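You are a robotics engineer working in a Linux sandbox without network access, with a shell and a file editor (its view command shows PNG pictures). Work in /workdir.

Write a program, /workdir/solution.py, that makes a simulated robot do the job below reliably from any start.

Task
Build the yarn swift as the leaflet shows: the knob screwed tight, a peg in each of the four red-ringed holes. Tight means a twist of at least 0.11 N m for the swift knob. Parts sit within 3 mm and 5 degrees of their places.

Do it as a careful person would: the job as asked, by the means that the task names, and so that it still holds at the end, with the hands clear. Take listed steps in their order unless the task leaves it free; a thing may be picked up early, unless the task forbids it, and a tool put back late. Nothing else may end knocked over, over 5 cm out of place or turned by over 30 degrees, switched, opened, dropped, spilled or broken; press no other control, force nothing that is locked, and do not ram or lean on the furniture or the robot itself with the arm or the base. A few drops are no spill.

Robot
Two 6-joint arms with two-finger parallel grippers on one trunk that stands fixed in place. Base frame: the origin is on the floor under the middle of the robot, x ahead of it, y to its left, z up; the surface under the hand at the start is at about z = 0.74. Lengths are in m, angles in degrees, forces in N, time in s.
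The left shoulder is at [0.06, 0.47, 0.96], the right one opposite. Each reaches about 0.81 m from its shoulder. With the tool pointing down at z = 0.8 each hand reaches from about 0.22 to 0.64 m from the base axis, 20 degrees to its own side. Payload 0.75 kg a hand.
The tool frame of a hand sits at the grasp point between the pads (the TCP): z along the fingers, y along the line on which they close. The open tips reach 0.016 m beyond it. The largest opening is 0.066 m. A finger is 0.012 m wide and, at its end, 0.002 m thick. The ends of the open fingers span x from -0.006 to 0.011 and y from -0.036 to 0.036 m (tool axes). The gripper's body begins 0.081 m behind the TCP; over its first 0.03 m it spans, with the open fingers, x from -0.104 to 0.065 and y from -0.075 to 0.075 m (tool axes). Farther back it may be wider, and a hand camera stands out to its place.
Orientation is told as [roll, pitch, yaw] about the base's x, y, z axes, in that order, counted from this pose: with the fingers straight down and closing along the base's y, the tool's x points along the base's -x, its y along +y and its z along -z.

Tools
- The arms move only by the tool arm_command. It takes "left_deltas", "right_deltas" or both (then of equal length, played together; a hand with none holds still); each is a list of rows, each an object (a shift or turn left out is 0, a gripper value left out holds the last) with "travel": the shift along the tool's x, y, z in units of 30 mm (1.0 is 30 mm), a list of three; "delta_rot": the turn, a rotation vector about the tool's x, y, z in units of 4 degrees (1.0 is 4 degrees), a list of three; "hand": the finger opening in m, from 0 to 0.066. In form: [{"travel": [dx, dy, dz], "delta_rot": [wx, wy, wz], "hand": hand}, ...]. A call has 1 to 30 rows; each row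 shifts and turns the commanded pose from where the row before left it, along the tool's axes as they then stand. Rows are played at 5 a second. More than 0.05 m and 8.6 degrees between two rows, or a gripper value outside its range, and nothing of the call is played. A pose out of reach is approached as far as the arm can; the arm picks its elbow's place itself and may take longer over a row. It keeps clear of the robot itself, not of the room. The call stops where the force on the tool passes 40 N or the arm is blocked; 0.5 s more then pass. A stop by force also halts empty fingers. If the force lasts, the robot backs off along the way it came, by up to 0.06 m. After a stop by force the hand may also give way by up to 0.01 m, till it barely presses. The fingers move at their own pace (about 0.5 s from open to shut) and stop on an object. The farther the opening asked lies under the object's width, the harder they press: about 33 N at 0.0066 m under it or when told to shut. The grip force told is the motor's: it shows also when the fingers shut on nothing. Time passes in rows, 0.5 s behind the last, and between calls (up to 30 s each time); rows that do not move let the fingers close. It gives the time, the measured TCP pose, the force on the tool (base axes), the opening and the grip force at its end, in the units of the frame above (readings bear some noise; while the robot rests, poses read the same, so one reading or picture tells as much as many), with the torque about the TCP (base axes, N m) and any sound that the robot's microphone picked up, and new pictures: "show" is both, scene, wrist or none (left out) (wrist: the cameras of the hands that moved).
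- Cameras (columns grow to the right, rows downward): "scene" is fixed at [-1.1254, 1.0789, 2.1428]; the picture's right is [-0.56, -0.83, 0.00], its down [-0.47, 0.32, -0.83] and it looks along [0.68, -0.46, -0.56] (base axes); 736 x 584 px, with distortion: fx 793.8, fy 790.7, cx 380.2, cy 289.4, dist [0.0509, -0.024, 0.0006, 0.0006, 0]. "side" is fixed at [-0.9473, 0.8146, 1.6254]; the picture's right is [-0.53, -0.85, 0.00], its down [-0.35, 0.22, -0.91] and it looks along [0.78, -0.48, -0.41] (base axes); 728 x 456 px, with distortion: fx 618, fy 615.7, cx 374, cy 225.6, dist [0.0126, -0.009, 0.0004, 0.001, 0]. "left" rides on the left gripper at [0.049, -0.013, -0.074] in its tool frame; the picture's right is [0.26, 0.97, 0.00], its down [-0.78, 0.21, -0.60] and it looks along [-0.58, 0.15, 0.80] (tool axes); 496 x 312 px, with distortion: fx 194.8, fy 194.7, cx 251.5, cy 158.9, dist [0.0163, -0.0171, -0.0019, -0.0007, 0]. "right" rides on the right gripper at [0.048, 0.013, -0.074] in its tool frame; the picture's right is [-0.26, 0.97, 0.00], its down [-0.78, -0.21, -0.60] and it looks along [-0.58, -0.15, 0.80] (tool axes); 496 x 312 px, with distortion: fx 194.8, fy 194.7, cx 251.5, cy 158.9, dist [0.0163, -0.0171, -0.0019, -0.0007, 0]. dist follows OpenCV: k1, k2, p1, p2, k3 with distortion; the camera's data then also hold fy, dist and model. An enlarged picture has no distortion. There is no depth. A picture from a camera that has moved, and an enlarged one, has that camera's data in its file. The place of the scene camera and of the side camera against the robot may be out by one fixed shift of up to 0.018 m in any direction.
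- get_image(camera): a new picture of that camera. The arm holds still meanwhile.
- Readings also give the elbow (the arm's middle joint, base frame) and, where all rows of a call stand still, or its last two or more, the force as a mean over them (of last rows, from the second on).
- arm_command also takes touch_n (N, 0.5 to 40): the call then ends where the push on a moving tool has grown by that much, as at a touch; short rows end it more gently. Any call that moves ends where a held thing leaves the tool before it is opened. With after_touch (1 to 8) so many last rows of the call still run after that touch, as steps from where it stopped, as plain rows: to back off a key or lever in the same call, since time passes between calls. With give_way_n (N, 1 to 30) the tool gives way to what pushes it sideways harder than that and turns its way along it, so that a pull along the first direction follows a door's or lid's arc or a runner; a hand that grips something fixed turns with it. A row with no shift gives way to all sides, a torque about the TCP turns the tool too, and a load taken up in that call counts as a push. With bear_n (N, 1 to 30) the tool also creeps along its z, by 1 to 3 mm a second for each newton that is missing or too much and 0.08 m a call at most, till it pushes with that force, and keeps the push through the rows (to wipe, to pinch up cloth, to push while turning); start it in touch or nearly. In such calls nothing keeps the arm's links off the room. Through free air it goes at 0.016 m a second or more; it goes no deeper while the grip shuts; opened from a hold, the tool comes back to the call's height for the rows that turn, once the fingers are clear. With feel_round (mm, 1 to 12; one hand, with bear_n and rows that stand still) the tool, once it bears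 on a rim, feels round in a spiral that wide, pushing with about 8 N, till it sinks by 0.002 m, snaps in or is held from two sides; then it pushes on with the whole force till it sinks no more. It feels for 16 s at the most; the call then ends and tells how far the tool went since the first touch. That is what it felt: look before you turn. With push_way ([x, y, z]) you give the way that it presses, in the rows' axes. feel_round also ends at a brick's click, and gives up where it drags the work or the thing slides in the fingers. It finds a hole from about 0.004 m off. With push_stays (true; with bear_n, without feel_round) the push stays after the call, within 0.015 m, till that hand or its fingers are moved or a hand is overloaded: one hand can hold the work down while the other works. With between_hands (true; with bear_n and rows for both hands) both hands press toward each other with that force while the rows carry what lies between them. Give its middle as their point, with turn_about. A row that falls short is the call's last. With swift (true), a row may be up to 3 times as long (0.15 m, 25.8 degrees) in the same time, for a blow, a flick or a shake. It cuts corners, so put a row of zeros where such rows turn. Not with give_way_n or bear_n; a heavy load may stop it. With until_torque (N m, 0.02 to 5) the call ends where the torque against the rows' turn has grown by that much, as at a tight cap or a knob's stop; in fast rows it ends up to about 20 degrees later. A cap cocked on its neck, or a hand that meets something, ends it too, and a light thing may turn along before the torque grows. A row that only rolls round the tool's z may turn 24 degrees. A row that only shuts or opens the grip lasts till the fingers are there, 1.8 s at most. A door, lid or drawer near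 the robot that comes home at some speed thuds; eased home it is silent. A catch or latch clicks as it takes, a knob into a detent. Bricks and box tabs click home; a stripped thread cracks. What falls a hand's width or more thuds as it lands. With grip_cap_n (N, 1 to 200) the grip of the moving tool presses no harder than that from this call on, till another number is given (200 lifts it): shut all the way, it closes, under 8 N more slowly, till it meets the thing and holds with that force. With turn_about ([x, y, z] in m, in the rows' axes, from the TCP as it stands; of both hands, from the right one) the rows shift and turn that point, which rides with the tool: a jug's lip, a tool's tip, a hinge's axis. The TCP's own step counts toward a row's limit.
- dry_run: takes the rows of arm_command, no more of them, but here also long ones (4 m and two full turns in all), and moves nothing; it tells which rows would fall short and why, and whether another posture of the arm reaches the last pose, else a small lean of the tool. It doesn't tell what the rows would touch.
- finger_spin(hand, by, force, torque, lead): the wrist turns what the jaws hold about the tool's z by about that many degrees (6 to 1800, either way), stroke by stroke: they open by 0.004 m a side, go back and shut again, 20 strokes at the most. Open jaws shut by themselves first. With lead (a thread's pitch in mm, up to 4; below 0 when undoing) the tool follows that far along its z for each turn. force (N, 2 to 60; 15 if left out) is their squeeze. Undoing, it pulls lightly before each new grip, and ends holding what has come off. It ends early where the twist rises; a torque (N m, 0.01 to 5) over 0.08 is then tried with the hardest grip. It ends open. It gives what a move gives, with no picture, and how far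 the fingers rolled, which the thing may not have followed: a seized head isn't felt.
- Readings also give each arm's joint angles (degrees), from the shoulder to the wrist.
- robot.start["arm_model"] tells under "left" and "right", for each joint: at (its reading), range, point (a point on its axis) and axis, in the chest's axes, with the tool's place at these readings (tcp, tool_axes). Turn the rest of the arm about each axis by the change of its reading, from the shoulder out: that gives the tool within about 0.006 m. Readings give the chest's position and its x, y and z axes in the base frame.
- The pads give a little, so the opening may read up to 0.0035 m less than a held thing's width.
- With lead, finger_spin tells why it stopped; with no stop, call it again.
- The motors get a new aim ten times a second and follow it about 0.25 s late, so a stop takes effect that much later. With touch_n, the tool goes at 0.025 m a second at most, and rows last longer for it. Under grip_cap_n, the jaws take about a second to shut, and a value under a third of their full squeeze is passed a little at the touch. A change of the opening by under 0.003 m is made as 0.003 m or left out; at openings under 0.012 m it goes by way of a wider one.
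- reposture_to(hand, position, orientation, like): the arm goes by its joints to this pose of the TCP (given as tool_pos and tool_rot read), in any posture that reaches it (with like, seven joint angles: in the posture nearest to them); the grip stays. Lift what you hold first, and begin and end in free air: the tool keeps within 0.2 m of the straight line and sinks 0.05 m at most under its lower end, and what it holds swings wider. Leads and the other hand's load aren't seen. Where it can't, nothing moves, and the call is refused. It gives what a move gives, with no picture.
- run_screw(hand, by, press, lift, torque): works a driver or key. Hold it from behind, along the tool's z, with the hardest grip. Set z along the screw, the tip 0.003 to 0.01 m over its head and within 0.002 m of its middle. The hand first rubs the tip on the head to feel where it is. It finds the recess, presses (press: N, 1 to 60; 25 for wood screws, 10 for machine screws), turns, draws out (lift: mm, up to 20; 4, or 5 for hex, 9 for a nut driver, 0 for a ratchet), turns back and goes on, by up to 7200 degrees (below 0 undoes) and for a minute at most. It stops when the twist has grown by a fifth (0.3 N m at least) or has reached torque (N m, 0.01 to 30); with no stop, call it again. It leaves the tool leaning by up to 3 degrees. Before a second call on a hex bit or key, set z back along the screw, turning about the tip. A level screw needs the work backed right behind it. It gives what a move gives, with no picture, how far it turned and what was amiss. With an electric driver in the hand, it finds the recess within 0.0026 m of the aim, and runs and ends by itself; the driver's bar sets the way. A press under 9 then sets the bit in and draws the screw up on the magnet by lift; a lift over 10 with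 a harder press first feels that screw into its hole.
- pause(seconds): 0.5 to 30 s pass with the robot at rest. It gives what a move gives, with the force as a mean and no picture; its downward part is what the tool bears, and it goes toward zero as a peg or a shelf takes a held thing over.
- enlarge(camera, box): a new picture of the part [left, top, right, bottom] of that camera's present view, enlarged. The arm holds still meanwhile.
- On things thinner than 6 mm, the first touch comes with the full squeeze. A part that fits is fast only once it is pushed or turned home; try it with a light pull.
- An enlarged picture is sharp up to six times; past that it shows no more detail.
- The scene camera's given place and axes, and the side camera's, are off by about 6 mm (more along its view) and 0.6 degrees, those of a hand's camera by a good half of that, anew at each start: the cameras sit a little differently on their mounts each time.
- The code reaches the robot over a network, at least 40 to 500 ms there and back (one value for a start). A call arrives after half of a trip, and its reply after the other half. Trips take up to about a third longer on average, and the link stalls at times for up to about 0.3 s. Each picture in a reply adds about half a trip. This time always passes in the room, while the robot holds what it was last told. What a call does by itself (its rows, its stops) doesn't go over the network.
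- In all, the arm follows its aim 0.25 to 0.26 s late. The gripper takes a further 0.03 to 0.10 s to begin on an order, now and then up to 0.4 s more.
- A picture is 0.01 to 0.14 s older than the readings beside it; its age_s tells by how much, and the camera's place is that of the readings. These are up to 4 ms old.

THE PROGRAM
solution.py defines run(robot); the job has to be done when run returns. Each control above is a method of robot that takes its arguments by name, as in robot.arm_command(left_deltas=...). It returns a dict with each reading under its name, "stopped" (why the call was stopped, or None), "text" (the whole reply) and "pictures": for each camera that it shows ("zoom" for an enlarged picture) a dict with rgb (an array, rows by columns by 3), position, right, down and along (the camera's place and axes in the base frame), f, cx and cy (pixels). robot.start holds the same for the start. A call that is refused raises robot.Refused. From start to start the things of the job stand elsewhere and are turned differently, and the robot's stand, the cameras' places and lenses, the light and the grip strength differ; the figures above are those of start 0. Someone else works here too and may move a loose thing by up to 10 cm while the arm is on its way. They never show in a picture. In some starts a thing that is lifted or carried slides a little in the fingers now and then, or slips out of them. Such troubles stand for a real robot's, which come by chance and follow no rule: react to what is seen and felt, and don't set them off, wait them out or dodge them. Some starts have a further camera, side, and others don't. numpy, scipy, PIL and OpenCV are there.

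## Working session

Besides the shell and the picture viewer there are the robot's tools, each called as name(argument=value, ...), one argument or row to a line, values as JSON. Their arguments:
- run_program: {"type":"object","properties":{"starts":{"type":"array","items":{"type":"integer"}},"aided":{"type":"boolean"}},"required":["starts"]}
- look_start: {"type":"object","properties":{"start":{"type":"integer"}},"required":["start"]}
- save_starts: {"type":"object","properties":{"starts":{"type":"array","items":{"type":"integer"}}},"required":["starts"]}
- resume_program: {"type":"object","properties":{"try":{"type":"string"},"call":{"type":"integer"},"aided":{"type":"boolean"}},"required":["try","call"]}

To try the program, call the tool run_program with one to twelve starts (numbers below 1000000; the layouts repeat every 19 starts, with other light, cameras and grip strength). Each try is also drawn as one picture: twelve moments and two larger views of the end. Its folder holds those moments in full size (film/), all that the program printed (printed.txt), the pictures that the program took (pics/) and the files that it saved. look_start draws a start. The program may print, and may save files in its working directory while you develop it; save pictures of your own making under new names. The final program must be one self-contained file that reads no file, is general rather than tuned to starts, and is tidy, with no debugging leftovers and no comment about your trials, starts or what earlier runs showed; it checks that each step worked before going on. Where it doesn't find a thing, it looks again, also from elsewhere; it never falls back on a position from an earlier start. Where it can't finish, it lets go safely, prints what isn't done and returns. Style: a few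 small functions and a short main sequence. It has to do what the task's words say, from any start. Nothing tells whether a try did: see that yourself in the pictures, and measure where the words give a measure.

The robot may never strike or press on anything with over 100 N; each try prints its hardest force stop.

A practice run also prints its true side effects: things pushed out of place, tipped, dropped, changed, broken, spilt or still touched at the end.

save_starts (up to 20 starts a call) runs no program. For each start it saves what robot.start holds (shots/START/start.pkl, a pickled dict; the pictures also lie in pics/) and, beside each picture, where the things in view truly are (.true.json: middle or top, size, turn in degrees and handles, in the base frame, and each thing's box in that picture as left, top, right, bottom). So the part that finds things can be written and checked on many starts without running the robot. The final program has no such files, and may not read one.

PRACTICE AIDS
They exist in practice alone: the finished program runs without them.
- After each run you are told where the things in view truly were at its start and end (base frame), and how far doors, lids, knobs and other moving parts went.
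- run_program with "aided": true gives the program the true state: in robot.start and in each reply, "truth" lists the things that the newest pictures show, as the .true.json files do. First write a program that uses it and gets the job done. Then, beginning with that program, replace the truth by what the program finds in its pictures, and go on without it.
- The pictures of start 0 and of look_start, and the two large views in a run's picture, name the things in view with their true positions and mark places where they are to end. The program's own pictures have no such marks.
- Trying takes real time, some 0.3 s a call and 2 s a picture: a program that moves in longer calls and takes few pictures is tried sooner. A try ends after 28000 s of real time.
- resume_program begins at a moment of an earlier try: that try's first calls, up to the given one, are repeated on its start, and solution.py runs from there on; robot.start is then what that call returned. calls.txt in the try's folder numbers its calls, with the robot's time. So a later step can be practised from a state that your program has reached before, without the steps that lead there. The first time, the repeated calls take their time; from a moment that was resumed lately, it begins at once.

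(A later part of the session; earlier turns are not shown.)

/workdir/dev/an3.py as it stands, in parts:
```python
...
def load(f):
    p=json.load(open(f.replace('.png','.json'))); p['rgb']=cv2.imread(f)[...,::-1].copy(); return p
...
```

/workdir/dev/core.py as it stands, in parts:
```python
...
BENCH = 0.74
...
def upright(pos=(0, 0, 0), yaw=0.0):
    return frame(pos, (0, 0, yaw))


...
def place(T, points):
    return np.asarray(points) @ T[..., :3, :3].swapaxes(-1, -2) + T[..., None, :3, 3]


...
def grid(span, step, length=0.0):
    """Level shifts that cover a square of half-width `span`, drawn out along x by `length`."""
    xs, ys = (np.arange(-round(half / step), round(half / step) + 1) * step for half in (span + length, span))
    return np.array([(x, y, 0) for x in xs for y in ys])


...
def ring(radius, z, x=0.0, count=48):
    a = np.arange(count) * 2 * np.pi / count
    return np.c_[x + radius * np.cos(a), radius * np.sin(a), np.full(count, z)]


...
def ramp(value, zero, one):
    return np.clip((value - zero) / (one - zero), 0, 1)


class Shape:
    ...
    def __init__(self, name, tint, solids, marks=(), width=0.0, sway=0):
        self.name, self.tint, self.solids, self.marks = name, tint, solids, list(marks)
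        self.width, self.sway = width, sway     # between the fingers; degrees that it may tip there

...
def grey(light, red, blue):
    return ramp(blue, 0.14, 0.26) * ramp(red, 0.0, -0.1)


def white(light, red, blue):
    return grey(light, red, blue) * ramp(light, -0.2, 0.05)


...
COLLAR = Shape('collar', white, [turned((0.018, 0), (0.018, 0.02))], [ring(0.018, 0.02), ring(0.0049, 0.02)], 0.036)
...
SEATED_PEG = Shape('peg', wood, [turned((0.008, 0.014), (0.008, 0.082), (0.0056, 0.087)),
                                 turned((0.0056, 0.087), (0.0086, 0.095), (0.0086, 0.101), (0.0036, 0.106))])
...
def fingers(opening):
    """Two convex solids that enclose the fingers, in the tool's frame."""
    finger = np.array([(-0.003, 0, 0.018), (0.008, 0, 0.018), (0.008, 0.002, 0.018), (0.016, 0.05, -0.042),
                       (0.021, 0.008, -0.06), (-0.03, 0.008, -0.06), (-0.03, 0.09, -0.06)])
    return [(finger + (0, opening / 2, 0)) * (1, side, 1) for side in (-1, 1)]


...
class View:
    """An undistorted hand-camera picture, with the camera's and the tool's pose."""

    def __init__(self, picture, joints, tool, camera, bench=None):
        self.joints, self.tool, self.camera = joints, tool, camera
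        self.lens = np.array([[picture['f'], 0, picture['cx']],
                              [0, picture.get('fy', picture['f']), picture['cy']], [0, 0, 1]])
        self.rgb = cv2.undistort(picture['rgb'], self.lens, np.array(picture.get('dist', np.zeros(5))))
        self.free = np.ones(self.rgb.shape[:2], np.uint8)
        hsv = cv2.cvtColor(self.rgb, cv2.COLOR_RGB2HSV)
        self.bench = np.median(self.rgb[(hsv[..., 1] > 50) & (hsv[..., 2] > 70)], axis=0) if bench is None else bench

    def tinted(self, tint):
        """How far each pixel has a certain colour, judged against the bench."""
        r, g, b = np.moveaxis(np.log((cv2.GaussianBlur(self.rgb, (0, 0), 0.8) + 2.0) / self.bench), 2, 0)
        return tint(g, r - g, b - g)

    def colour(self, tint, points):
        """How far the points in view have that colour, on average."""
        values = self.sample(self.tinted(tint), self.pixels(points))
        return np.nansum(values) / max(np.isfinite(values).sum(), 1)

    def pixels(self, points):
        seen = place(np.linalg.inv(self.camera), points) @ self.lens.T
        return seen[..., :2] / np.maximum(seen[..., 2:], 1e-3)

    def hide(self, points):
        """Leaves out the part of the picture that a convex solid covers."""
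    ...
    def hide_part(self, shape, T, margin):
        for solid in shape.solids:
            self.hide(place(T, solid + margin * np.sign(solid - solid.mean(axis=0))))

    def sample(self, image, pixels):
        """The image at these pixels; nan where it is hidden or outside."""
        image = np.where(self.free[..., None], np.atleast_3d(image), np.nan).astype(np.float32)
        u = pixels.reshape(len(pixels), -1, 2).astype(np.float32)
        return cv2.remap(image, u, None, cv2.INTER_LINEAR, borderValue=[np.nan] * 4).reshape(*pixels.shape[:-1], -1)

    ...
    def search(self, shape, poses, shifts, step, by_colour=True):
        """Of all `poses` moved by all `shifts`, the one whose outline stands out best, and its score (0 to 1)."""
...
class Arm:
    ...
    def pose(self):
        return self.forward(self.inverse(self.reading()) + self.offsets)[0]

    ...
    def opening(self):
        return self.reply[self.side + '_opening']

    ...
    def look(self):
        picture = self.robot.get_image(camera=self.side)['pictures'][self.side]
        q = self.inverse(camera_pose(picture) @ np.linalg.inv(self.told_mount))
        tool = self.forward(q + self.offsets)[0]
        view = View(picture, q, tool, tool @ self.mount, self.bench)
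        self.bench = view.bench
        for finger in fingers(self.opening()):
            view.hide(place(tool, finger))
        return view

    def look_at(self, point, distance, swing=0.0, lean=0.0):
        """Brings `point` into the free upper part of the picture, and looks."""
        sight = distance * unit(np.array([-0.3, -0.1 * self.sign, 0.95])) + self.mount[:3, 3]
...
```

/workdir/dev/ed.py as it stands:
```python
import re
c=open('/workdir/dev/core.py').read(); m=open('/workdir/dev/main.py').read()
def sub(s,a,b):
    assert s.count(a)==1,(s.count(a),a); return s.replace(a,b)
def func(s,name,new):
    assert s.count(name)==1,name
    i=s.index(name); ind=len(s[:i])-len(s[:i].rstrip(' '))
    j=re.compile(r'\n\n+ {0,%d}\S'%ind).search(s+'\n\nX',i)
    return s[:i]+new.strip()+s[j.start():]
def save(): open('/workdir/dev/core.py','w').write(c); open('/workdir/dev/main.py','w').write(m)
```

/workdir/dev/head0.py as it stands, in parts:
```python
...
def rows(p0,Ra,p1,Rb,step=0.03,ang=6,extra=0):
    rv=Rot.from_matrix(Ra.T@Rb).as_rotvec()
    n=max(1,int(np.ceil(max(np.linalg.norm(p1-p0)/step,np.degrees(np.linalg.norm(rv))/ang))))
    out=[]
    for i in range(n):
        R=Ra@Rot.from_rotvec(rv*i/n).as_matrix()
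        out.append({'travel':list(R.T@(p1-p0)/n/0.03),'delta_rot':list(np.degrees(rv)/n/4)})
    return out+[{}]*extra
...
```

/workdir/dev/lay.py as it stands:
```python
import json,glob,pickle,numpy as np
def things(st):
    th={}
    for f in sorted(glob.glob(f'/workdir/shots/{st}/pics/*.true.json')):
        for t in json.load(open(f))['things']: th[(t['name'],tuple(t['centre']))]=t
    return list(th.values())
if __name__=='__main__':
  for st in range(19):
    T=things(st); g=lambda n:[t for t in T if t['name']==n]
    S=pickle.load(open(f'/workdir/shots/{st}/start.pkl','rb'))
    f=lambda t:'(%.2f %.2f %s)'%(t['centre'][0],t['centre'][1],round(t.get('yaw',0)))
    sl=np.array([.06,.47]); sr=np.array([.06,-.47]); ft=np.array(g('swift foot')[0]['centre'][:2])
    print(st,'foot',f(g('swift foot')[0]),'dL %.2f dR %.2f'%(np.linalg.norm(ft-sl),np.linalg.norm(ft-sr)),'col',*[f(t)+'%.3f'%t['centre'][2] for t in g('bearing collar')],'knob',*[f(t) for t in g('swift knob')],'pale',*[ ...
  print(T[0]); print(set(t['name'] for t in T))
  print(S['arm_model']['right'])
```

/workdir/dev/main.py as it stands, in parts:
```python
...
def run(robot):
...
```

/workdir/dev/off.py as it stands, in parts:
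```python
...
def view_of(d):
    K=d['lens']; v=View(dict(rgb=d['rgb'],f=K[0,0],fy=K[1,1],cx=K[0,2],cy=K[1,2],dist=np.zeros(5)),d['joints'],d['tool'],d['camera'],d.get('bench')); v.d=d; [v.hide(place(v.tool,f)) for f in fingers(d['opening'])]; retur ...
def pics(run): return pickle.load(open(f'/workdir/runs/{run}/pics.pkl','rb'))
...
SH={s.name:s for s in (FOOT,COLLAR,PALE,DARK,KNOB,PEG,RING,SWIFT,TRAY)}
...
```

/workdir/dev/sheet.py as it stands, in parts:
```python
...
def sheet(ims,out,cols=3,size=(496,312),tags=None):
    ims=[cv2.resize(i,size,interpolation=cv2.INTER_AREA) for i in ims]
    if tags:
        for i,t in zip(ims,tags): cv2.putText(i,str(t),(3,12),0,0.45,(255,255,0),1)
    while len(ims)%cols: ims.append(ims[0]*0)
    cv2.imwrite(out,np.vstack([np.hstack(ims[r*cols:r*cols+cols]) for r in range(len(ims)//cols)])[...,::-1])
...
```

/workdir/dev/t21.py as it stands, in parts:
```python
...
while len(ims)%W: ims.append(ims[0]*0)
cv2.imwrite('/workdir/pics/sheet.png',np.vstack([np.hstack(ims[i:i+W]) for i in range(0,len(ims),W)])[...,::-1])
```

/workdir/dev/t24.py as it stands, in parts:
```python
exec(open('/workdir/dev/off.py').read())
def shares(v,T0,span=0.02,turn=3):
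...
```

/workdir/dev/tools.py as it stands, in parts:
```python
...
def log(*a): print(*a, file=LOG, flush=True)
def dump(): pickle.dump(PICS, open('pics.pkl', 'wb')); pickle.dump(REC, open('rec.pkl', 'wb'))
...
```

```bash
cd /workdir && cat > dev/t25.py <<'E'
exec(open('/workdir/dev/off.py').read())
P=pics('034_start81')
ims=[];tags=[]
for i in (19,20,21,22):
    v=view_of(P[i]); ims.append(v.rgb); tags.append(f'{i} bench {v.bench}')
    ims.append(np.repeat((255*v.tinted(white)).astype(np.uint8)[...,None],3,2)); tags.append('white')
    u=v.pixels(np.array([[0.571,-0.178,0.75]]))[0]; print(i,u, v.bench)
sheet(ims,'/workdir/pics/sheet.png',size=(496,312),tags=tags)
E
cat dev/sheet.py; python3 dev/t25.py
```

```text
import sys,pickle,cv2,numpy as np
def sheet(ims,out,cols=3,size=(496,312),tags=None):
    ims=[cv2.resize(i,size,interpolation=cv2.INTER_AREA) for i in ims]
    if tags:
        for i,t in zip(ims,tags): cv2.putText(i,str(t),(3,12),0,0.45,(255,255,0),1)
    while len(ims)%cols: ims.append(ims[0]*0)
    cv2.imwrite(out,np.vstack([np.hstack(ims[r*cols:r*cols+cols]) for r in range(len(ims)//cols)])[...,::-1])
if __name__=='__main__':
    P=pickle.load(open(sys.argv[1]+'/pics.pkl','rb'))
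    idx=eval(sys.argv[2]) if len(sys.argv)>2 else range(len(P))
    print([(i,P[i]['tag'],P[i]['pic']['rgb'].shape[:2]) for i in idx])
    sheet([P[i]['pic']['rgb'] for i in idx],'pics/sheet.png',tags=[f"{i} {P[i]['tag']}" for i in idx])
19 [188.67 157.16] [169. 176. 149.]
20 [188.87 157.05] [169. 176. 149.]
21 [173.63 113.7 ] [169. 176. 149.]
22 [199.58 191.58] [169. 176. 149.]
```

View /workdir/pics/sheet.png

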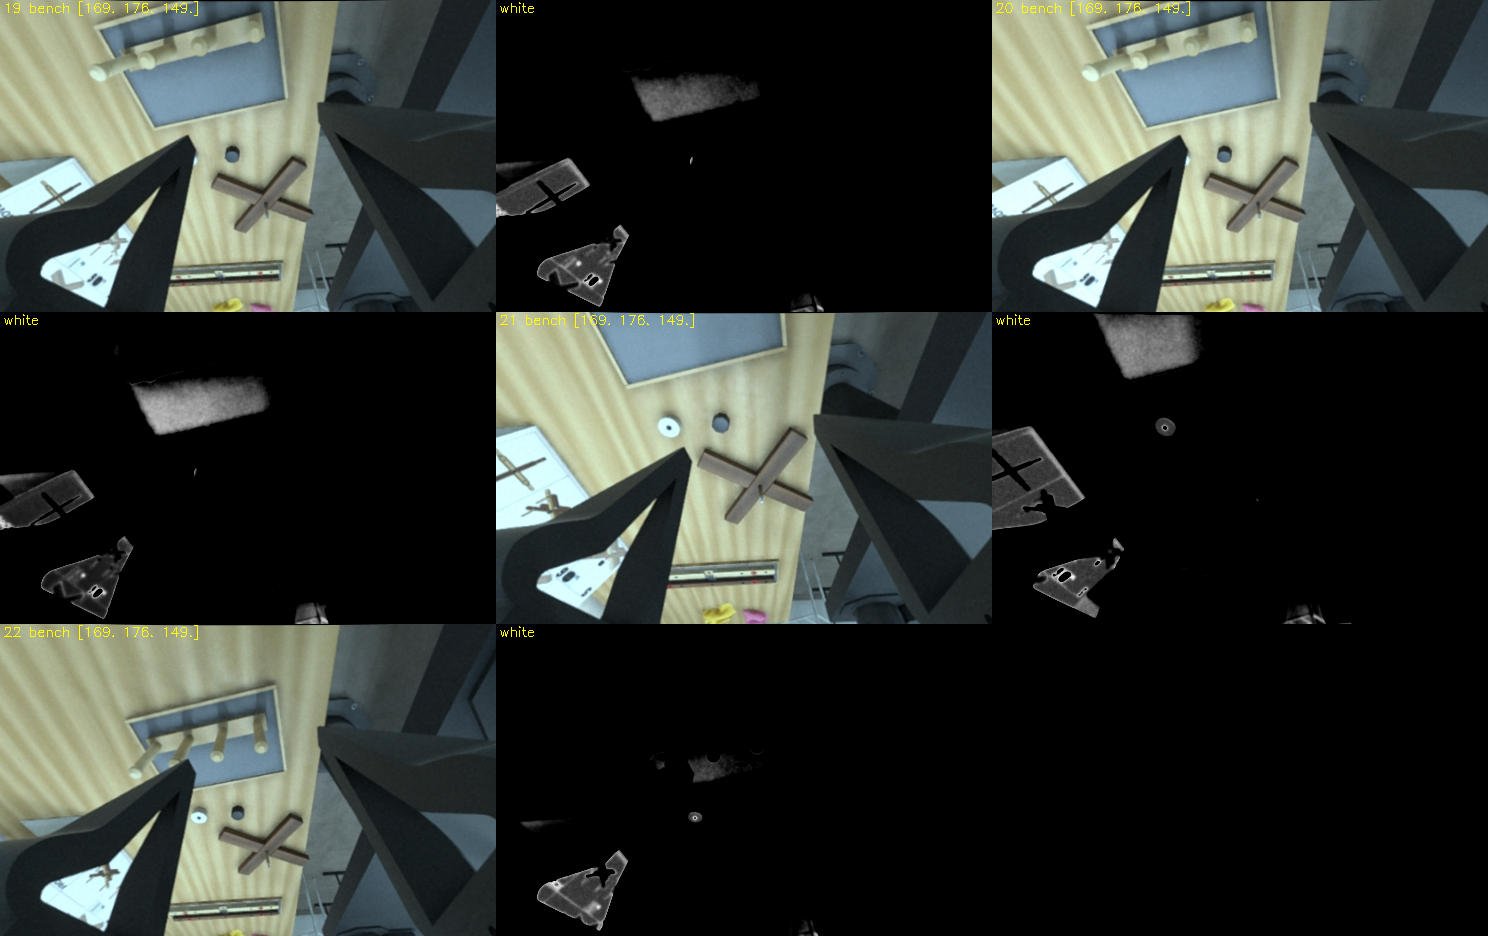

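```bash
cd /workdir && cat dev/lay.py | head -40; ls runs/034_start81; cat dev/tail.py; sed -n 1,60p dev/t23.py; ls runs | awk -F_ '{print $1}' | uniq -c | tr '\n' ' '
```

```text
import json,glob,pickle,numpy as np
def things(st):
    th={}
    for f in sorted(glob.glob(f'/workdir/shots/{st}/pics/*.true.json')):
        for t in json.load(open(f))['things']: th[(t['name'],tuple(t['centre']))]=t
    return list(th.values())
if __name__=='__main__':
  for st in range(19):
    T=things(st); g=lambda n:[t for t in T if t['name']==n]
    S=pickle.load(open(f'/workdir/shots/{st}/start.pkl','rb'))
    f=lambda t:'(%.2f %.2f %s)'%(t['centre'][0],t['centre'][1],round(t.get('yaw',0)))
    sl=np.array([.06,.47]); sr=np.array([.06,-.47]); ft=np.array(g('swift foot')[0]['centre'][:2])
    print(st,'foot',f(g('swift foot')[0]),'dL %.2f dR %.2f'%(np.linalg.norm(ft-sl),np.linalg.norm(ft-sr)),'col',*[f(t)+'%.3f'%t['centre'][2] for t in g('bearing collar')],'knob',*[f(t) for t in g('swift knob')],'pale',*[f(t) for t in g('pale swift arm')],'tray',*[f(t) for t in g('peg tray')],np.round(S['chest position'],3),'side' in S['pictures'])
  print(T[0]); print(set(t['name'] for t in T))
  print(S['arm_model']['right'])
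calls.txt
film
film.png
log.txt
pics
pics.pkl
printed.txt
rec.pkl
solution.py
_run = run; T0 = time.time()
def run(robot):
    try: _run(robot); log('END', round(time.time() - T0))
    finally: dump()
import re,glob,sys,collections
D=collections.defaultdict(list)
for f in sorted(sum((glob.glob(f'runs/{r}_*/log.txt') for r in sys.argv[1:]),[])):
    tag='';run=f.split('/')[1].replace('_start','_'); tr=False
    for l in open(f):
        if l.startswith('=='): tag=re.match(r'== (\D+)',l)[1].strip(); tr=False
        if l.startswith(('TROUBLE','DROPPED','ROLL')): tr=True
        if tr: continue
        m=re.match(r'(foot at|foot|lying \D+|tray|racked|ring|held \D+|face) ((?:-?\d[\d.]* ?)+)',l)
        if m:
            v=[float(x) for x in m[2].split()]; k=m[1].strip()
            D[(k,tag if k in('foot at',) else '')].append((v[-1] if k.startswith('held') or k=='foot' else max(v),run))
for k,v in sorted(D.items()): print(k,len(v),' '.join(f'{a}@{r}' for a,r in sorted(v)[:5]))
      2 002       1 003       1 004       1 005       4 006       2 007       4 008       3 009       2 010       1 011       2 012       2 013       2 014       1 015       2 016       8 017       1 018       1 019       1 020      12 021      12 022      12 023       1 024      12 025      12 026      12 027       1 028       1 029       1 030       1 031       1 032       8 033      12 034 
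```

```bash
cd /workdir && cat > dev/t26.py <<'E'
exec(open('/workdir/dev/off.py').read())
from multiprocessing import Pool
runs=sorted(r.split('/')[-1] for k in ('021','022','023','025','026','027','033','034') for r in glob.glob(f'/workdir/runs/{k}_*'))
def one(run):
    try: P=pics(run)
    except Exception as e: return None
    st=int(run.split('start')[1])%19
    th=things(st); g=lambda n:[t for t in th if t['name']==n][0]
    c=np.array(g('bearing collar')['centre']); k=np.array(g('swift knob')['centre'])
    out=dict(run=run,collar=[],tray=[],knob=[])
    for d in P:
        if d['tag']!='collar' or 'lying' not in d: continue
        n,T,_=d['lying']
        v=view_of(d); out['bench']=v.bench
        if n=='collar' and np.linalg.norm(T[:2,3]-c[:2])<0.012:
            s=v.sample(v.rgb,v.pixels(place(T,ring(0.0115,0.02))))
            if np.isfinite(s).mean()>0.7: out['collar'].append(np.nanmedian(s,axis=0))
        if n=='peg tray':
            for sg in (1,-1):
                s=v.sample(v.rgb,v.pixels(place(T,grid(0.01,0.005,0.08)+(0,sg*0.04,0.006))))
                if np.isfinite(s).mean()>0.5: out['tray'].append(np.nanmedian(s,axis=0))
    return out
with Pool(8) as p: R=[r for r in p.map(one,runs) if r]
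pickle.dump(R,open('/workdir/dev/t26.pkl','wb'))
f=lambda s,b:(lambda l:np.array([l[1],l[0]-l[1],l[2]-l[1]]))(np.log((s+2)/b))
seen=set()
for r in sorted(R,key=lambda r:f(np.median(r['collar'],axis=0),r['bench'])[2] if r['collar'] else 9):
    st=r['run'].split('start')[1]
    if st in seen or not r['collar']: continue
    seen.add(st)
    c=np.median(r['collar'],axis=0); t=max(r['tray'],key=lambda s:s[2]-s[0]) if r['tray'] else np.ones(3)
    print(r['run'],r['bench'].astype(int),c.astype(int),f(c,r['bench']),t.astype(int),f(t,r['bench']))
E
nproc; time python3 dev/t26.py
```

```text
2
034_start81 [169 176 149] [182 207 206] [ 0.18 -0.09  0.16] [132 165 187] [-0.05 -0.18  0.29]
021_start25 [200 161 113] [254 252 230] [ 0.46 -0.21  0.26] [142 138 129] [-0.14 -0.19  0.29]
025_start62 [175 141  98] [221 214 194] [ 0.43 -0.18  0.27] [135 131 122] [-0.05 -0.19  0.29]
034_start80 [181 145 103] [232 223 208] [ 0.44 -0.18  0.28] [135 130 125] [-0.09 -0.19  0.3 ]
034_start84 [205 155 102] [199 175 153] [ 0.14 -0.15  0.28] [114 102  94] [-0.39 -0.17  0.33]
022_start38 [204 160 110] [253 249 227] [ 0.45 -0.23  0.28] [150 140 132] [-0.11 -0.18  0.32]
021_start23 [197 154 105] [248 239 216] [ 0.45 -0.21  0.28] [158 147 134] [-0.03 -0.18  0.29]
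033_start3 [162 135  93] [168 154 141] [ 0.15 -0.1   0.28] [115 117 115] [-0.12 -0.19  0.36]
022_start43 [184 145  99] [212 201 182] [ 0.34 -0.19  0.28] [129 123 115] [-0.15 -0.18  0.32]
026_start9 [178 141  96] [215 201 182] [ 0.37 -0.17  0.29] [131 124 116] [-0.11 -0.18  0.32]
022_start53 [178 146  98] [230 226 202] [ 0.45 -0.18  0.29] [120 119 111] [-0.18 -0.19  0.33]
023_start42 [157 125  82] [182 172 151] [ 0.34 -0.17  0.29] [110 105  96] [-0.15 -0.19  0.34]
021_start30 [180 157 119] [215 221 225] [ 0.36 -0.16  0.29] [124 131 141] [-0.16 -0.19  0.35]
023_start63 [168 132  92] [230 217 203] [ 0.51 -0.18  0.29] [114 109 106] [-0.16 -0.2   0.33]
023_start57 [180 145 101] [209 196 184] [ 0.32 -0.16  0.29] [130 127 126] [-0.12 -0.19  0.35]
026_start1 [169 139  99] [218 213 203] [ 0.44 -0.17  0.29] [113 114 114] [-0.18 -0.2   0.35]
025_start65 [171 135  91] [211 199 180] [ 0.4  -0.18  0.3 ] [101  97  91] [-0.3  -0.19  0.34]
025_start70 [203 168 119] [234 231 220] [ 0.33 -0.18  0.3 ] [134 136 134] [-0.2  -0.2   0.34]
033_start0 [180 150 104] [181 179 167] [ 0.19 -0.17  0.3 ] [134 135 131] [-0.08 -0.19  0.33]
025_start64 [195 158 109] [202 194 180] [ 0.22 -0.17  0.3 ] [126 123 118] [-0.23 -0.19  0.33]
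023_start58 [189 158 113] [227 225 217] [ 0.37 -0.17  0.3 ] [117 119 119] [-0.26 -0.19  0.34]
034_start78 [192 157 107] [248 242 222] [ 0.44 -0.18  0.3 ] [130 128 119] [-0.19 -0.19  0.31]
027_start16 [197 162 112] [229 223 208] [ 0.33 -0.17  0.3 ] [110 109 106] [-0.38 -0.19  0.35]
025_start67 [192 154 105] [236 225 207] [ 0.39 -0.17  0.3 ] [120 116 112] [-0.26 -0.19  0.35]
023_start68 [216 174 117] [242 229 208] [ 0.29 -0.17  0.3 ] [116 113 106] [-0.41 -0.18  0.34]
022_start46 [202 168 120] [223 220 212] [ 0.28 -0.17  0.3 ] [119 119 119] [-0.32 -0.19  0.34]
027_start5 [178 146  98] [228 224 203] [ 0.44 -0.18  0.3 ] [115 115 108] [-0.22 -0.19  0.34]
021_start28 [201 175 130] [233 241 242] [ 0.33 -0.17  0.3 ] [141 150 159] [-0.14 -0.2   0.35]
026_start13 [186 151 108] [231 224 217] [ 0.4  -0.18  0.3 ] [134 133 133] [-0.11 -0.2   0.34]
025_start74 [181 147  99] [202 195 177] [ 0.29 -0.17  0.3 ] [113 111 106] [-0.26 -0.19  0.35]
034_start82 [216 186 134] [253 252 247] [ 0.32 -0.15  0.3 ] [134 139 140] [-0.28 -0.18  0.34]
034_start87 [180 147 100] [194 186 172] [ 0.25 -0.16  0.31] [115 113 109] [-0.24 -0.18  0.35]
033_start10 [179 149 104] [219 218 206] [ 0.39 -0.18  0.31] [121 122 121] [-0.18 -0.19  0.35]
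023_start50 [158 126  91] [181 173 169] [ 0.33 -0.18  0.31] [94 91 95] [-0.3  -0.19  0.36]
034_start86 [213 165 109] [219 203 182] [ 0.22 -0.18  0.31] [129 120 111] [-0.29 -0.19  0.33]
021_start29 [198 164 118] [228 224 219] [ 0.32 -0.17  0.31] [134 134 135] [-0.18 -0.19  0.34]
027_start17 [162 134  94] [214 211 201] [ 0.47 -0.18  0.31] [115 114 114] [-0.14 -0.19  0.36]
025_start66 [190 155 106] [224 219 203] [ 0.36 -0.18  0.31] [117 116 113] [-0.27 -0.2   0.35]
025_start59 [174 146 100] [220 220 205] [ 0.42 -0.18  0.31] [114 116 112] [-0.21 -0.19  0.35]
021_start35 [191 158 112] [220 217 209] [ 0.33 -0.18  0.31] [117 117 118] [-0.28 -0.19  0.35]
021_start27 [187 153 106] [206 200 189] [ 0.28 -0.17  0.31] [111 109 108] [-0.31 -0.19  0.36]
022_start55 [175 140  96] [238 225 210] [ 0.49 -0.17  0.31] [127 124 121] [-0.1  -0.19  0.35]
025_start71 [175 145 101] [196 195 185] [ 0.31 -0.18  0.31] [129 130 129] [-0.09 -0.2   0.36]
021_start26 [189 151 106] [212 202 193] [ 0.3  -0.18  0.31] [120 117 116] [-0.24 -0.2   0.35]
034_start79 [193 160 110] [225 224 210] [ 0.35 -0.18  0.31] [125 126 123] [-0.22 -0.2   0.35]
034_start77 [202 167 116] [243 239 227] [ 0.37 -0.18  0.31] [132 132 129] [-0.21 -0.19  0.34]
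021_start31 [197 165 115] [216 216 205] [ 0.28 -0.18  0.31] [113 115 114] [-0.34 -0.19  0.35]
026_start6 [154 125  86] [204 199 187] [ 0.48 -0.18  0.31] [114 113 111] [-0.08 -0.2   0.36]
034_start83 [184 158 111] [234 235 226] [ 0.41 -0.16  0.31] [139 144 144] [-0.08 -0.19  0.36]
023_start60 [174 144 102] [199 197 190] [ 0.32 -0.18  0.31] [108 109 110] [-0.26 -0.2   0.36]
025_start61 [184 152 106] [211 207 197] [ 0.32 -0.17  0.31] [128 127 126] [-0.16 -0.19  0.35]
022_start45 [170 137  95] [217 208 198] [ 0.43 -0.18  0.31] [110 108 107] [-0.21 -0.2   0.36]
023_start72 [206 172 120] [252 249 238] [ 0.38 -0.17  0.31] [125 127 123] [-0.29 -0.19  0.33]
022_start41 [159 134  94] [202 203 195] [ 0.43 -0.18  0.31] [108 111 111] [-0.17 -0.2   0.36]
034_start76 [168 135  92] [214 204 190] [ 0.42 -0.17  0.31] [116 113 109] [-0.16 -0.19  0.35]
021_start34 [152 131  91] [197 203 193] [ 0.45 -0.18  0.32] [101 107 107] [-0.18 -0.2   0.36]
026_start12 [156 127  88] [192 187 177] [ 0.4  -0.18  0.32] [85 84 84] [-0.38 -0.2   0.36]
034_start85 [187 151 103] [250 242 226] [ 0.48 -0.18  0.32] [131 128 125] [-0.15 -0.19  0.36]
021_start32 [154 131  90] [171 174 164] [ 0.3  -0.18  0.32] [95 98 97] [-0.26 -0.2   0.36]
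027_start15 [192 160 108] [221 221 205] [ 0.33 -0.18  0.32] [128 128 122] [-0.2  -0.19  0.34]
021_start36 [176 143  97] [205 199 186] [ 0.34 -0.18  0.32] [111 110 108] [-0.24 -0.2   0.36]
022_start40 [174 144  99] [215 212 201] [ 0.4  -0.18  0.32] [130 130 128] [-0.09 -0.19  0.36]
026_start8 [158 133  90] [186 186 173] [ 0.35 -0.17  0.32] [101 103 101] [-0.23 -0.19  0.37]
025_start73 [161 135  90] [191 191 176] [ 0.36 -0.18  0.32] [100 102  98] [-0.25 -0.2   0.36]
026_start2 [172 144  95] [203 203 185] [ 0.36 -0.18  0.32] [109 111 105] [-0.24 -0.2   0.36]
027_start14 [207 172 118] [247 246 233] [ 0.37 -0.18  0.32] [135 135 131] [-0.22 -0.19  0.34]
026_start11 [141 113  76] [184 179 167] [ 0.47 -0.19  0.33] [97 96 94] [-0.13 -0.21  0.37]
022_start56 [201 163 108] [243 233 215] [ 0.37 -0.17  0.33] [140 137 127] [-0.16 -0.19  0.34]
025_start75 [224 188 133] [254 254 252] [ 0.31 -0.18  0.33] [151 151 149] [-0.2  -0.18  0.33]
027_start18 [209 167 107] [254 252 228] [ 0.42 -0.22  0.34] [142 135 122] [-0.19 -0.17  0.35]
026_start7 [241 193 129] [254 254 240] [ 0.28 -0.22  0.35] [148 143 135] [-0.28 -0.19  0.34]
033_start4 [196 154 104] [254 253 244] [ 0.51 -0.24  0.36] [148 139 127] [-0.09 -0.17  0.3 ]
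022_start49 [252 220 152] [254 254 254] [ 0.15 -0.14  0.37] [171 175 169] [-0.22 -0.16  0.34]
real	0m4.446s
user	0m3.380s
sys	0m3.862s
```

```bash
cd /workdir && cat > dev/t27.py <<'E'
exec(open('/workdir/dev/off.py').read())
R=pickle.load(open('/workdir/dev/t26.pkl','rb'))
f=lambda s,b:(lambda l:np.array([l[1],l[0]-l[1],l[2]-l[1]]))(np.log((s+2)/b))
seen=set(); rows=[]
for r in R:
    st=r['run'].split('start')[1]
    if st in seen or not r['collar']: continue
    seen.add(st); P=pics(r['run'])
    row=[r['run']]
    for side,d in (('L',P[0]),('R',next(p for p in P if p['tag']=='collar'))):
        v=view_of(d); s=v.sample(v.rgb,v.pixels(grid(0.2,0.01)+(0.44,0,BENCH)))
        b=np.nanmedian(s,axis=0); row+= [f(b-2,v.bench),np.isfinite(s[:,0]).sum()]
        if st=='81': cv2.imwrite(f'/workdir/pics/b{side}.png',np.hstack([v.rgb,v.rgb*((cv2.cvtColor(v.rgb,cv2.COLOR_RGB2HSV)[...,1]>50)&(v.rgb.max(2)>70))[...,None]])[...,::-1]); print(side,v.bench,b)
    row+=[f(np.median(r['collar'],axis=0),b)]
    rows.append(row)
for k in (1,3,5):
    A=np.array([r[k] for r in rows]); print(k,'pct',np.percentile(A,[0,2,10,50,90,98,100],axis=0).T)
print([r for r in rows if '81' in r[0]]); print(min(r[2] for r in rows),min(r[4] for r in rows))
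E
python3 dev/t27.py
```

```text
L [185. 157. 114.] [180.09 152.56 110.28]
R [169. 176. 149.] [176.52 182.98 150.51]
1 pct [[-0.05 -0.04 -0.02  0.01  0.06  0.08  0.08]
 [-0.01 -0.01  0.    0.01  0.01  0.03  0.03]
 [-0.04 -0.03 -0.02 -0.01 -0.    0.    0.  ]]
3 pct [[-0.02 -0.02  0.    0.03  0.05  0.08  0.08]
 [-0.02 -0.01 -0.    0.    0.01  0.01  0.03]
 [-0.04 -0.04 -0.03 -0.01  0.01  0.02  0.03]]
5 pct [[ 0.12  0.13  0.24  0.34  0.43  0.47  0.49]
 [-0.24 -0.23 -0.19 -0.18 -0.17 -0.13 -0.09]
 [ 0.19  0.28  0.29  0.32  0.33  0.37  0.38]]
[['034_start81', array([-0.03,  0.  , -0.  ]), np.int64(1295), array([ 0.04,  0.  , -0.03]), np.int64(1286), array([ 0.14, -0.09,  0.19], dtype=float32)]]
1284 1282
```

View /workdir/pics/bR.png

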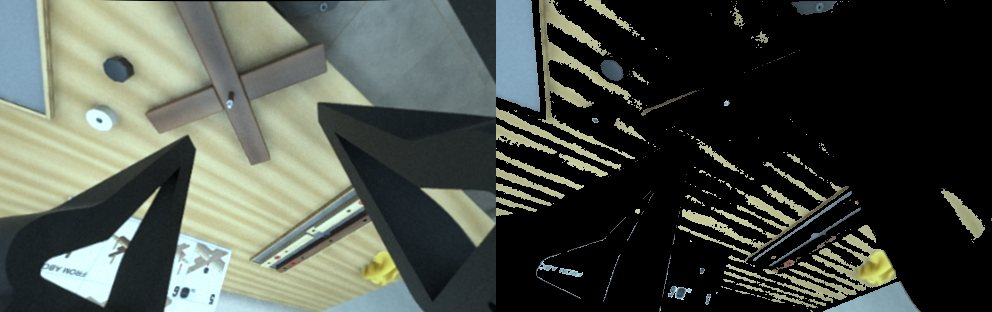

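```bash
cd /workdir && cat > dev/t28.py <<'E'
exec(open('/workdir/dev/off.py').read())
P=pics('034_start81')
for i,u in ((10,(101,119)),(21,(173,114)),(22,(199,192))):
    v=view_of(P[i]); x,y=u
    print(i); print(v.rgb[y-3,x-14:x+15:2].T)
E
python3 dev/t28.py
```

```text
10
[[228 226 226 229 225 219 226 226 228 226 218 162 152 149 143]
 [255 255 254 255 255 255 255 255 255 255 249 189 175 172 164]
 [255 255 253 255 255 255 255 255 255 255 252 194 174 171 164]]
21
[[192 188 219 219 218 218 217 216 218 219 218 165 122 143 176]
 [203 205 252 255 255 255 255 253 255 255 253 193 138 156 187]
 [173 187 250 255 255 255 255 255 255 255 254 197 133 140 162]]
22
[[ 25  50 166 167 185 204 213 210 189 144 111 148 176 180 182]
 [ 32  58 175 183 213 240 252 248 224 169 127 159 187 189 191]
 [ 34  51 151 164 212 247 255 255 233 173 120 142 160 161 162]]
```

```bash
cd /workdir
cat > dev/t29.py <<'E'
exec(open('/workdir/dev/off.py').read())
from multiprocessing import Pool
R=pickle.load(open('/workdir/dev/t26.pkl','rb'))
runs={}
for r in R:
    if r['collar']: runs.setdefault(r['run'].split('start')[1],r['run'])
TINTS=dict(old=white,
 a=lambda l,r,b: ramp(l+b,0.25,0.42),
 b=lambda l,r,b: ramp(l+b,0.2,0.4)*ramp(b,0.05,0.14),
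 c=lambda l,r,b: ramp(l+b,0.3,0.5),
 d=lambda l,r,b: ramp(l,-0.15,0.1)*ramp(b,0.05,0.17))
GAINS=dict(one=(1,1,1),blue=(0.9,1.12,1.35),dim=(0.7,0.7,0.7),warm=(1.3,1.1,0.85))
def one(run):
    P=pics(run); st=int(run.split('start')[1])%19
    c=np.array([t for t in things(st) if t['name']=='bearing collar'][0]['centre'])
    d0=next(p for p in P if p['tag']=='collar'); out={}
    L=[d for d in P if d['tag']=='collar' and 'lying' in d and d['lying'][0]=='collar' and d['camera'][2,3]>1.03][:2]
    for gn,g in GAINS.items():
        if '81' in run and gn=='blue': g=(1,1,1)
        gain=lambda d:dict(d,rgb=np.clip(d['rgb']*np.array(g),0,255).astype(np.uint8))
        v=view_of(gain(d0)); b=np.nanmedian(v.sample(v.rgb,v.pixels(grid(0.2,0.01)+(0.44,0,BENCH))),axis=0)
        for tn,t in TINTS.items():
            COLLAR.tint=t; tr=[];fa=[]
            for d in L:
                v=view_of(gain(d)); v.bench=b
                tr.append(v.search(COLLAR,[upright((*c[:2],0.744))],grid(0.015,0.003),0.0035)[0])
                v.hide_part(COLLAR,upright((*c[:2],0.744)),0.012)
                if d is L[0]: fa.append(v.search(COLLAR,[upright(s+(0.44,-0.29,0.744)) for s in grid(0.16,0.08)],grid(0.04,0.004),0.0035)[0])
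            out[gn,tn]=(max(tr),max(fa))
    return run,out
with Pool(2) as p: O=p.map(one,list(runs.values()))
for k in O[0][1]:
    print(k,'true',' '.join(f'{a:.2f}@{r[9:]}' for a,r in sorted((o[k][0],r) for r,o in O)[:5]),' false',' '.join(f'{a:.2f}@{r[9:]}' for a,r in sorted((o[k][1],r) for r,o in O)[-3:]))
E
time timeout 560 python3 dev/t29.py
```

```text
('one', 'old') true 0.48@81 0.51@86 0.58@29 0.60@61 0.65@3  false 0.35@25 0.35@62 0.37@80
('one', 'a') true 0.49@86 0.58@29 0.61@61 0.62@38 0.63@3  false 0.47@11 0.48@10 0.50@65
('one', 'b') true 0.49@86 0.60@29 0.63@61 0.63@38 0.64@3  false 0.32@65 0.32@23 0.34@80
('one', 'c') true 0.47@86 0.53@84 0.54@29 0.56@61 0.60@70  false 0.26@13 0.26@32 0.27@70
('one', 'd') true 0.49@86 0.59@29 0.64@0 0.65@61 0.66@76  false 0.36@10 0.37@11 0.42@23
('blue', 'old') true 0.05@82 0.06@28 0.17@49 0.28@29 0.32@61  false 0.34@25 0.35@62 0.38@80
('blue', 'a') true 0.00@49 0.37@75 0.44@82 0.48@86 0.51@29  false 0.46@10 0.47@11 0.49@65
('blue', 'b') true 0.02@49 0.46@82 0.49@86 0.53@75 0.55@29  false 0.30@9 0.30@23 0.33@80
('blue', 'c') true 0.00@49 0.07@75 0.18@82 0.29@7 0.39@4  false 0.25@13 0.26@70 0.26@32
('blue', 'd') true 0.49@86 0.57@29 0.58@28 0.63@61 0.64@82  false 0.36@11 0.41@23 0.41@75
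('dim', 'old') true 0.48@81 0.52@86 0.57@29 0.60@61 0.65@3  false 0.34@78 0.36@62 0.38@80
('dim', 'a') true 0.49@86 0.59@29 0.61@61 0.63@38 0.63@3  false 0.50@11 0.51@10 0.54@65
('dim', 'b') true 0.49@86 0.60@29 0.63@61 0.64@3 0.64@38  false 0.35@23 0.36@80 0.37@65
('dim', 'c') true 0.47@86 0.54@84 0.54@29 0.57@61 0.60@70  false 0.27@70 0.27@13 0.28@65
('dim', 'd') true 0.49@86 0.59@29 0.64@0 0.65@61 0.66@76  false 0.37@10 0.39@11 0.44@23
('warm', 'old') true 0.29@49 0.51@86 0.59@29 0.62@61 0.66@3  false 0.33@78 0.35@62 0.37@80
('warm', 'a') true 0.49@86 0.58@29 0.61@61 0.62@38 0.63@3  false 0.50@10 0.51@11 0.52@65
('warm', 'b') true 0.49@86 0.60@29 0.63@61 0.64@38 0.64@3  false 0.33@65 0.33@23 0.35@80
('warm', 'c') true 0.47@86 0.53@84 0.54@29 0.57@61 0.60@0  false 0.26@32 0.26@13 0.27@70
('warm', 'd') true 0.49@86 0.59@29 0.64@0 0.64@61 0.66@76  false 0.38@10 0.43@11 0.44@23
real	0m44.273s
user	1m10.153s
sys	0m9.970s
```

```bash
cd /workdir && cat > dev/t30.py <<'E'
exec(open('/workdir/dev/off.py').read())
from multiprocessing import Pool
import collections
R=pickle.load(open('/workdir/dev/t26.pkl','rb'))
runs={}
for r in R:
    if r['collar'] and r['run'][:3] in('022','023','025','034','033'): runs.setdefault(r['run'].split('start')[1],r['run'])
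GAINS=dict(old=(1,1,1),one=(1,1,1),blue=(0.9,1.12,1.35),warm=(1.3,1.1,0.85))
STEP={'foot':0.006,'pale arm':0.006,'dark arm':0.006,'knob':0.0035,'peg tray':0.008,'peg':0.002,'red ring':0.0012}
def one(run):
    P=pics(run); out=collections.defaultdict(list)
    first={tuple(d['bench']):d for d in P[::-1] if 'bench' in d}
    for gn,g in GAINS.items():
        gain=lambda d:dict(d,rgb=np.clip(d['rgb']*np.array(g),0,255).astype(np.uint8))
        B={}
        for k,d0 in first.items():
            v=view_of(gain(d0)); B[k]=np.array(k) if gn=='old' else np.nanmedian(v.sample(v.rgb,v.pixels(grid(0.2,0.01)+(0.44,0,BENCH))),axis=0)
        for i,d in enumerate(P):
            if 'lying' not in d or d['lying'][0] not in STEP: continue
            n,T,near=d['lying']
            if n in('pale arm','dark arm','knob') and T is not near and not np.allclose(T,near): continue
            if n=='foot' and d['tag'] not in('foot','collar'): continue
            v=view_of(gain(d)); v.bench=B[tuple(d['bench'])]
            out[n,gn].append(v.search(SEATED_PEG if n=='peg' else SH[n],[T],grid(0.002,0.002),STEP[n])[0])
    return run,dict(out)
with Pool(2) as p: O=p.map(one,list(runs.values()))
TH={'foot':0.42,'pale arm':0.5,'dark arm':0.5,'knob':0.78,'peg tray':0.55,'peg':0.33,'red ring':0.1}
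for n in STEP:
    for gn in GAINS:
        L=sorted((s,r[9:]) for r,o in O for s,s0 in zip(o.get((n,gn),[]),o.get((n,'old'),[])) if s0>TH[n])
        print(n,gn,len(L),'below',sum(s<TH[n] for s,_ in L),'med %.2f'%L[len(L)//2][0],' '.join(f'{a:.2f}@{r}' for a,r in L[:6]))
E
time timeout 560 python3 dev/t30.py
```

```text
foot old 70 below 0 med 0.64 0.42@64 0.42@50 0.43@86 0.43@40 0.43@83 0.43@10
foot one 70 below 4 med 0.64 0.40@64 0.41@83 0.41@86 0.42@40 0.42@50 0.43@10
foot blue 70 below 2 med 0.64 0.41@64 0.42@86 0.42@83 0.43@50 0.43@40 0.43@10
foot warm 70 below 9 med 0.63 0.33@86 0.34@38 0.36@13 0.37@64 0.38@84 0.40@38
pale arm old 56 below 0 med 0.89 0.51@6 0.54@6 0.58@13 0.58@1 0.58@6 0.62@6
pale arm one 56 below 0 med 0.89 0.51@6 0.53@6 0.55@13 0.58@6 0.59@1 0.62@6
pale arm blue 56 below 0 med 0.88 0.52@6 0.55@6 0.56@13 0.58@6 0.59@1 0.63@6
pale arm warm 56 below 1 med 0.89 0.49@6 0.52@6 0.57@13 0.61@82 0.61@6 0.63@1
dark arm old 76 below 0 med 0.71 0.53@7 0.53@67 0.54@7 0.57@84 0.57@3 0.57@74
dark arm one 76 below 1 med 0.70 0.50@67 0.53@74 0.53@7 0.54@57 0.55@7 0.55@84
dark arm blue 76 below 0 med 0.71 0.53@7 0.53@67 0.55@7 0.55@74 0.57@57 0.57@3
dark arm warm 76 below 1 med 0.70 0.39@7 0.52@7 0.52@74 0.53@57 0.55@84 0.56@45
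knob old 53 below 0 med 0.95 0.78@68 0.79@83 0.79@63 0.79@82 0.81@71 0.82@60
knob one 53 below 0 med 0.95 0.78@68 0.79@83 0.79@63 0.79@82 0.81@71 0.82@60
knob blue 53 below 0 med 0.95 0.79@68 0.79@83 0.79@63 0.80@82 0.81@71 0.82@60
knob warm 53 below 0 med 0.95 0.79@68 0.79@83 0.79@63 0.79@82 0.81@71 0.82@60
peg tray old 251 below 0 med 0.78 0.55@73 0.56@67 0.56@68 0.57@68 0.57@73 0.57@10
peg tray one 251 below 0 med 0.78 0.55@73 0.56@67 0.57@68 0.57@73 0.57@68 0.57@73
peg tray blue 251 below 1 med 0.77 0.55@73 0.56@10 0.56@67 0.57@73 0.57@68 0.57@73
peg tray warm 251 below 19 med 0.77 0.00@75 0.00@75 0.00@75 0.00@75 0.00@75 0.00@75
peg old 146 below 0 med 0.47 0.41@78 0.41@78 0.42@66 0.42@87 0.42@58 0.43@68
peg one 146 below 0 med 0.47 0.41@78 0.41@78 0.42@66 0.42@87 0.42@58 0.43@87
peg blue 146 below 0 med 0.47 0.41@78 0.41@78 0.42@87 0.42@66 0.42@58 0.43@79
peg warm 146 below 6 med 0.47 0.00@49 0.00@75 0.00@75 0.00@75 0.00@49 0.00@75
red ring old 461 below 0 med 0.61 0.43@82 0.45@82 0.49@60 0.49@82 0.52@82 0.52@43
red ring one 461 below 0 med 0.61 0.43@82 0.45@82 0.49@60 0.49@82 0.52@82 0.52@43
red ring blue 461 below 0 med 0.61 0.43@82 0.45@82 0.49@60 0.49@82 0.51@43 0.52@82
red ring warm 461 below 0 med 0.62 0.28@49 0.32@49 0.34@49 0.43@75 0.46@82 0.47@75
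real	0m34.906s
user	0m43.362s
sys	0m20.361s
```

```bash
cd /workdir && python3 - <<'E'
exec(open('/workdir/dev/ed.py').read())
c=sub(c,"    return grey(light, red, blue) * ramp(light, -0.2, 0.05)","    return ramp(light, -0.15, 0.1) * ramp(blue, 0.05, 0.17)")
c=sub(c,"""        hsv = cv2.cvtColor(self.rgb, cv2.COLOR_RGB2HSV)
        self.bench = np.median(self.rgb[(hsv[..., 1] > 50) & (hsv[..., 2] > 70)], axis=0) if bench is None else bench
""","")
c=sub(c,"def __init__(self, picture, joints, tool, camera, bench=None):\n        self.joints, self.tool, self.camera = joints, tool, camera","def __init__(self, picture, joints, tool, camera, bench):\n        self.joints, self.tool, self.camera, self.bench = joints, tool, camera, bench")
c=sub(c,"""        self.bench = view.bench
        for finger in fingers(self.opening()):
            view.hide(place(tool, finger))
""","""        for finger in fingers(self.opening()):
            view.hide(place(tool, finger))
        if self.bench is None:
            colours = view.sample(view.rgb, view.pixels(grid(0.2, 0.01) + (0.44, 0, BENCH)))
            self.bench = view.bench = np.nanmedian(colours, axis=0)
""")
c=sub(c,'"""An undistorted hand-camera picture, with the camera\'s and the tool\'s pose."""','"""An undistorted hand-camera picture, with the camera\'s and the tool\'s pose and the bench\'s colour."""')
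save()
E
cat dev/tools.py dev/sum.sh; W=170 dev/sum.sh 034_start77 "peg 3" "peg 4"; W=170 dev/sum.sh 034_start80 "peg 2" "peg 3"
```

```text
# ---- dev only
import pickle, time
np.set_printoptions(precision=2, suppress=True, linewidth=220)
LOG = open('log.txt', 'w'); PICS = []; REC = []
def log(*a): print(*a, file=LOG, flush=True)
def dump(): pickle.dump(PICS, open('pics.pkl', 'wb')); pickle.dump(REC, open('rec.pkl', 'wb'))
def mm(T): return np.round(T[:3, 3] * 1000, 1)
def desc(T): return f'{mm(T)} yaw {heading(T) / DEG:.1f} tilt {np.degrees(T[:2, 2] * np.sign(T[2, 2])).round(1)}'
TAG = ['']
_look = Arm.look
def look(self):
    v = _look(self); PICS.append(dict(tag=TAG[0], side=self.side, rgb=v.rgb.astype(np.uint8), lens=v.lens, joints=v.joints, tool=v.tool, camera=v.camera, opening=self.opening(), mount=self.mount, bench=self.bench, offsets=self.offsets)); return v
Arm.look = look
_play = Arm.play
def play(self, path, *a, **k):
    _play(self, path, *a, **k); r = self.reply; s = self.side; cmd = self.forward(self.aim + self.offsets)[0]; T = self.pose(); dq = np.degrees(self.aim - self.inverse(self.reading()))
    REC.append(dict(side=s, aim=self.aim, q=self.inverse(self.reading()), t=r['t'], force=r[s + '_force'], tag=TAG[0], jr=np.array(r[s + '_joint angles'])[JOINTS], T=T, cmd=cmd))
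    log('  ', s[0], len(path), r['t'], 'at', desc(T), 'lag', np.round((T - cmd)[:3, 3] * 1000, 1), dq.round(1), 'F', r[s + '_force'], 'open', r[s + '_opening'], r['stopped'] or '', 'SHORT' if 'out of reach' in r['text'] else '')
Arm.play = play
def truth(robot, name): return [t for t in robot.start.get('truth', []) if t['name'] == name]
_roll = Arm.roll
def roll(self, angle, pace=23, **limits):
    stop = _roll(self, angle, pace, **limits)
    if limits: log('stroke', desc(self.pose()), self.twist(), self.opening(), round(self.aim[5] / DEG), stop)
    return stop
Arm.roll = roll
#!/bin/bash
# sum.sh run from to : the log without the per-move lines
awk "/== $2/,/== ${3:-zzz}/" /workdir/runs/$1/log.txt | grep -vE "^(   |foot [0-9]|stroke.*None)" | sed -e 's/tilt \[-\?0\. \+-\?0\.\]//' -e 's/  */ /g' | cut -c1-${W:-140}
== peg 3 483.0 981.0 1202
lying swift 0.56 [421.6 -28.9 781.5] yaw -176.9 tilt [0.2 0.1]
foot at 0.52 0.66 [419.4 -29.3 740. ] yaw 178.7 [-2.2 -0.4 0. ]
by -94.4
lying swift 0.42 [416.9 -29.6 781.6] yaw 177.9 
foot at 0.33 0.57 [419.9 -28.1 740. ] yaw -91.4 [3. 1.5 0. ]
by 0.8
tray 0.83 [ 483.7 -323.2 739.6] yaw 4.9 
grip [ 516.6 -355.5 809.6] yaw 59.1 tilt [ -7.6 -12.7] 6.0
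racked 0.45 [-2.37 1.09]
held peg 0.68 [ 0.62 0.52 -1.49] [-0.2 0. 0.01] [14.6 0.5 59.2]
held peg 0.74 [-0.5 0.03 0.06] [-0. 0. 0.] [15.1 0.5 59. ]
ring 0.68 [268. -22.9 797.6] yaw -2.1 
held peg 0.66 [-0.19 -0.03 0.07] [ 0. 0. -0.] [15.2 0.5 58.9]
ring 0.35 [264.9 -21.8 794.1] yaw -1.9 tilt [ 0.3 -0. ]
SEAT peg 0 off [-3. -0.1] F 2.9 [268.5 -23.4 797.6] yaw -2.1 
ring 0.53 [267.5 -22.4 797.6] yaw -2.1 
== peg 4 483.0 1125.0 1388
== peg 2 471.3 911.3 1176
lying swift 0.8 [413.4 -26. 781.5] yaw 36.7 tilt [ 0. -0.]
foot at 0.75 0.79 [413.5 -26. 740. ] yaw 37.0 [0.1 0. 0. ]
by -89.7
lying swift 0.59 [414. -25.3 781.4] yaw 36.1 tilt [0. 0.1]
foot at 0.77 0.84 [413.4 -26. 740. ] yaw 127.1 [-0.6 -0.7 0. ]
by 1.0
tray 0.83 [ 512.1 -293.4 740.1] yaw -1.3 
grip [ 481.3 -327.7 810.1] yaw 53.7 tilt [ -8.8 -11.9] 6.0
racked 0.46 [-1.27 1.78]
held peg 0.76 [-0.3 0.41 -0.62] [-0.17 -0. 0. ] [17.3 0.4 57. ]
held peg 0.69 [-0.28 0.04 0.08] [-0. 0. 0.] [17.6 0.4 56.8]
ring 0.77 [ 289.8 -115.7 797.4] yaw 36.1 
held peg 0.42 [-0.07 -0.11 0.11] [-0.01 0. -0. ] [17.6 0.3 56.7]
ring 0.62 [ 285.3 -115. 794.7] yaw 36.2 tilt [-0.2 -0.6]
SEAT peg 0 off [-7.79 -0.49] F 8.3 [ 290.4 -115.3 797.5] yaw 36.1 
held peg 0.6 [ 1.04 -0.28 0.23] [-0.4 0. 0. ] [16.6 0.1 56.7]
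ring 0.56 [ 287.4 -111.3 797.5] yaw 36.1 
held peg 0.7 [-2.46 0.47 1.33] [0.44 0. 0.01] [18.6 0.6 54.8]
ring 0.42 [ 280.8 -117. 802.5] yaw 36.4 tilt [-0.1 -0.6]
SEAT peg -0.0015 off [-3.81 1.57] F 6.4 [ 288.5 -112.5 797.5] yaw 36.1 
ring 0.74 [ 289.5 -112.5 797.5] yaw 36.1 
TROUBLE the peg does not stand in its hole 1125.1
lying swift 0.76 [413.4 -26.2 781.5] yaw -55.1 tilt [-0. 0.1]
foot at 0.56 0.57 [413.5 -26.2 740. ] yaw -52.9 [0.1 0. 0. ]
by 2.1
ring 0.74 [ 289.4 -113.2 797.5] yaw 34.9 
== peg 3 471.3 1144.3 1496
```

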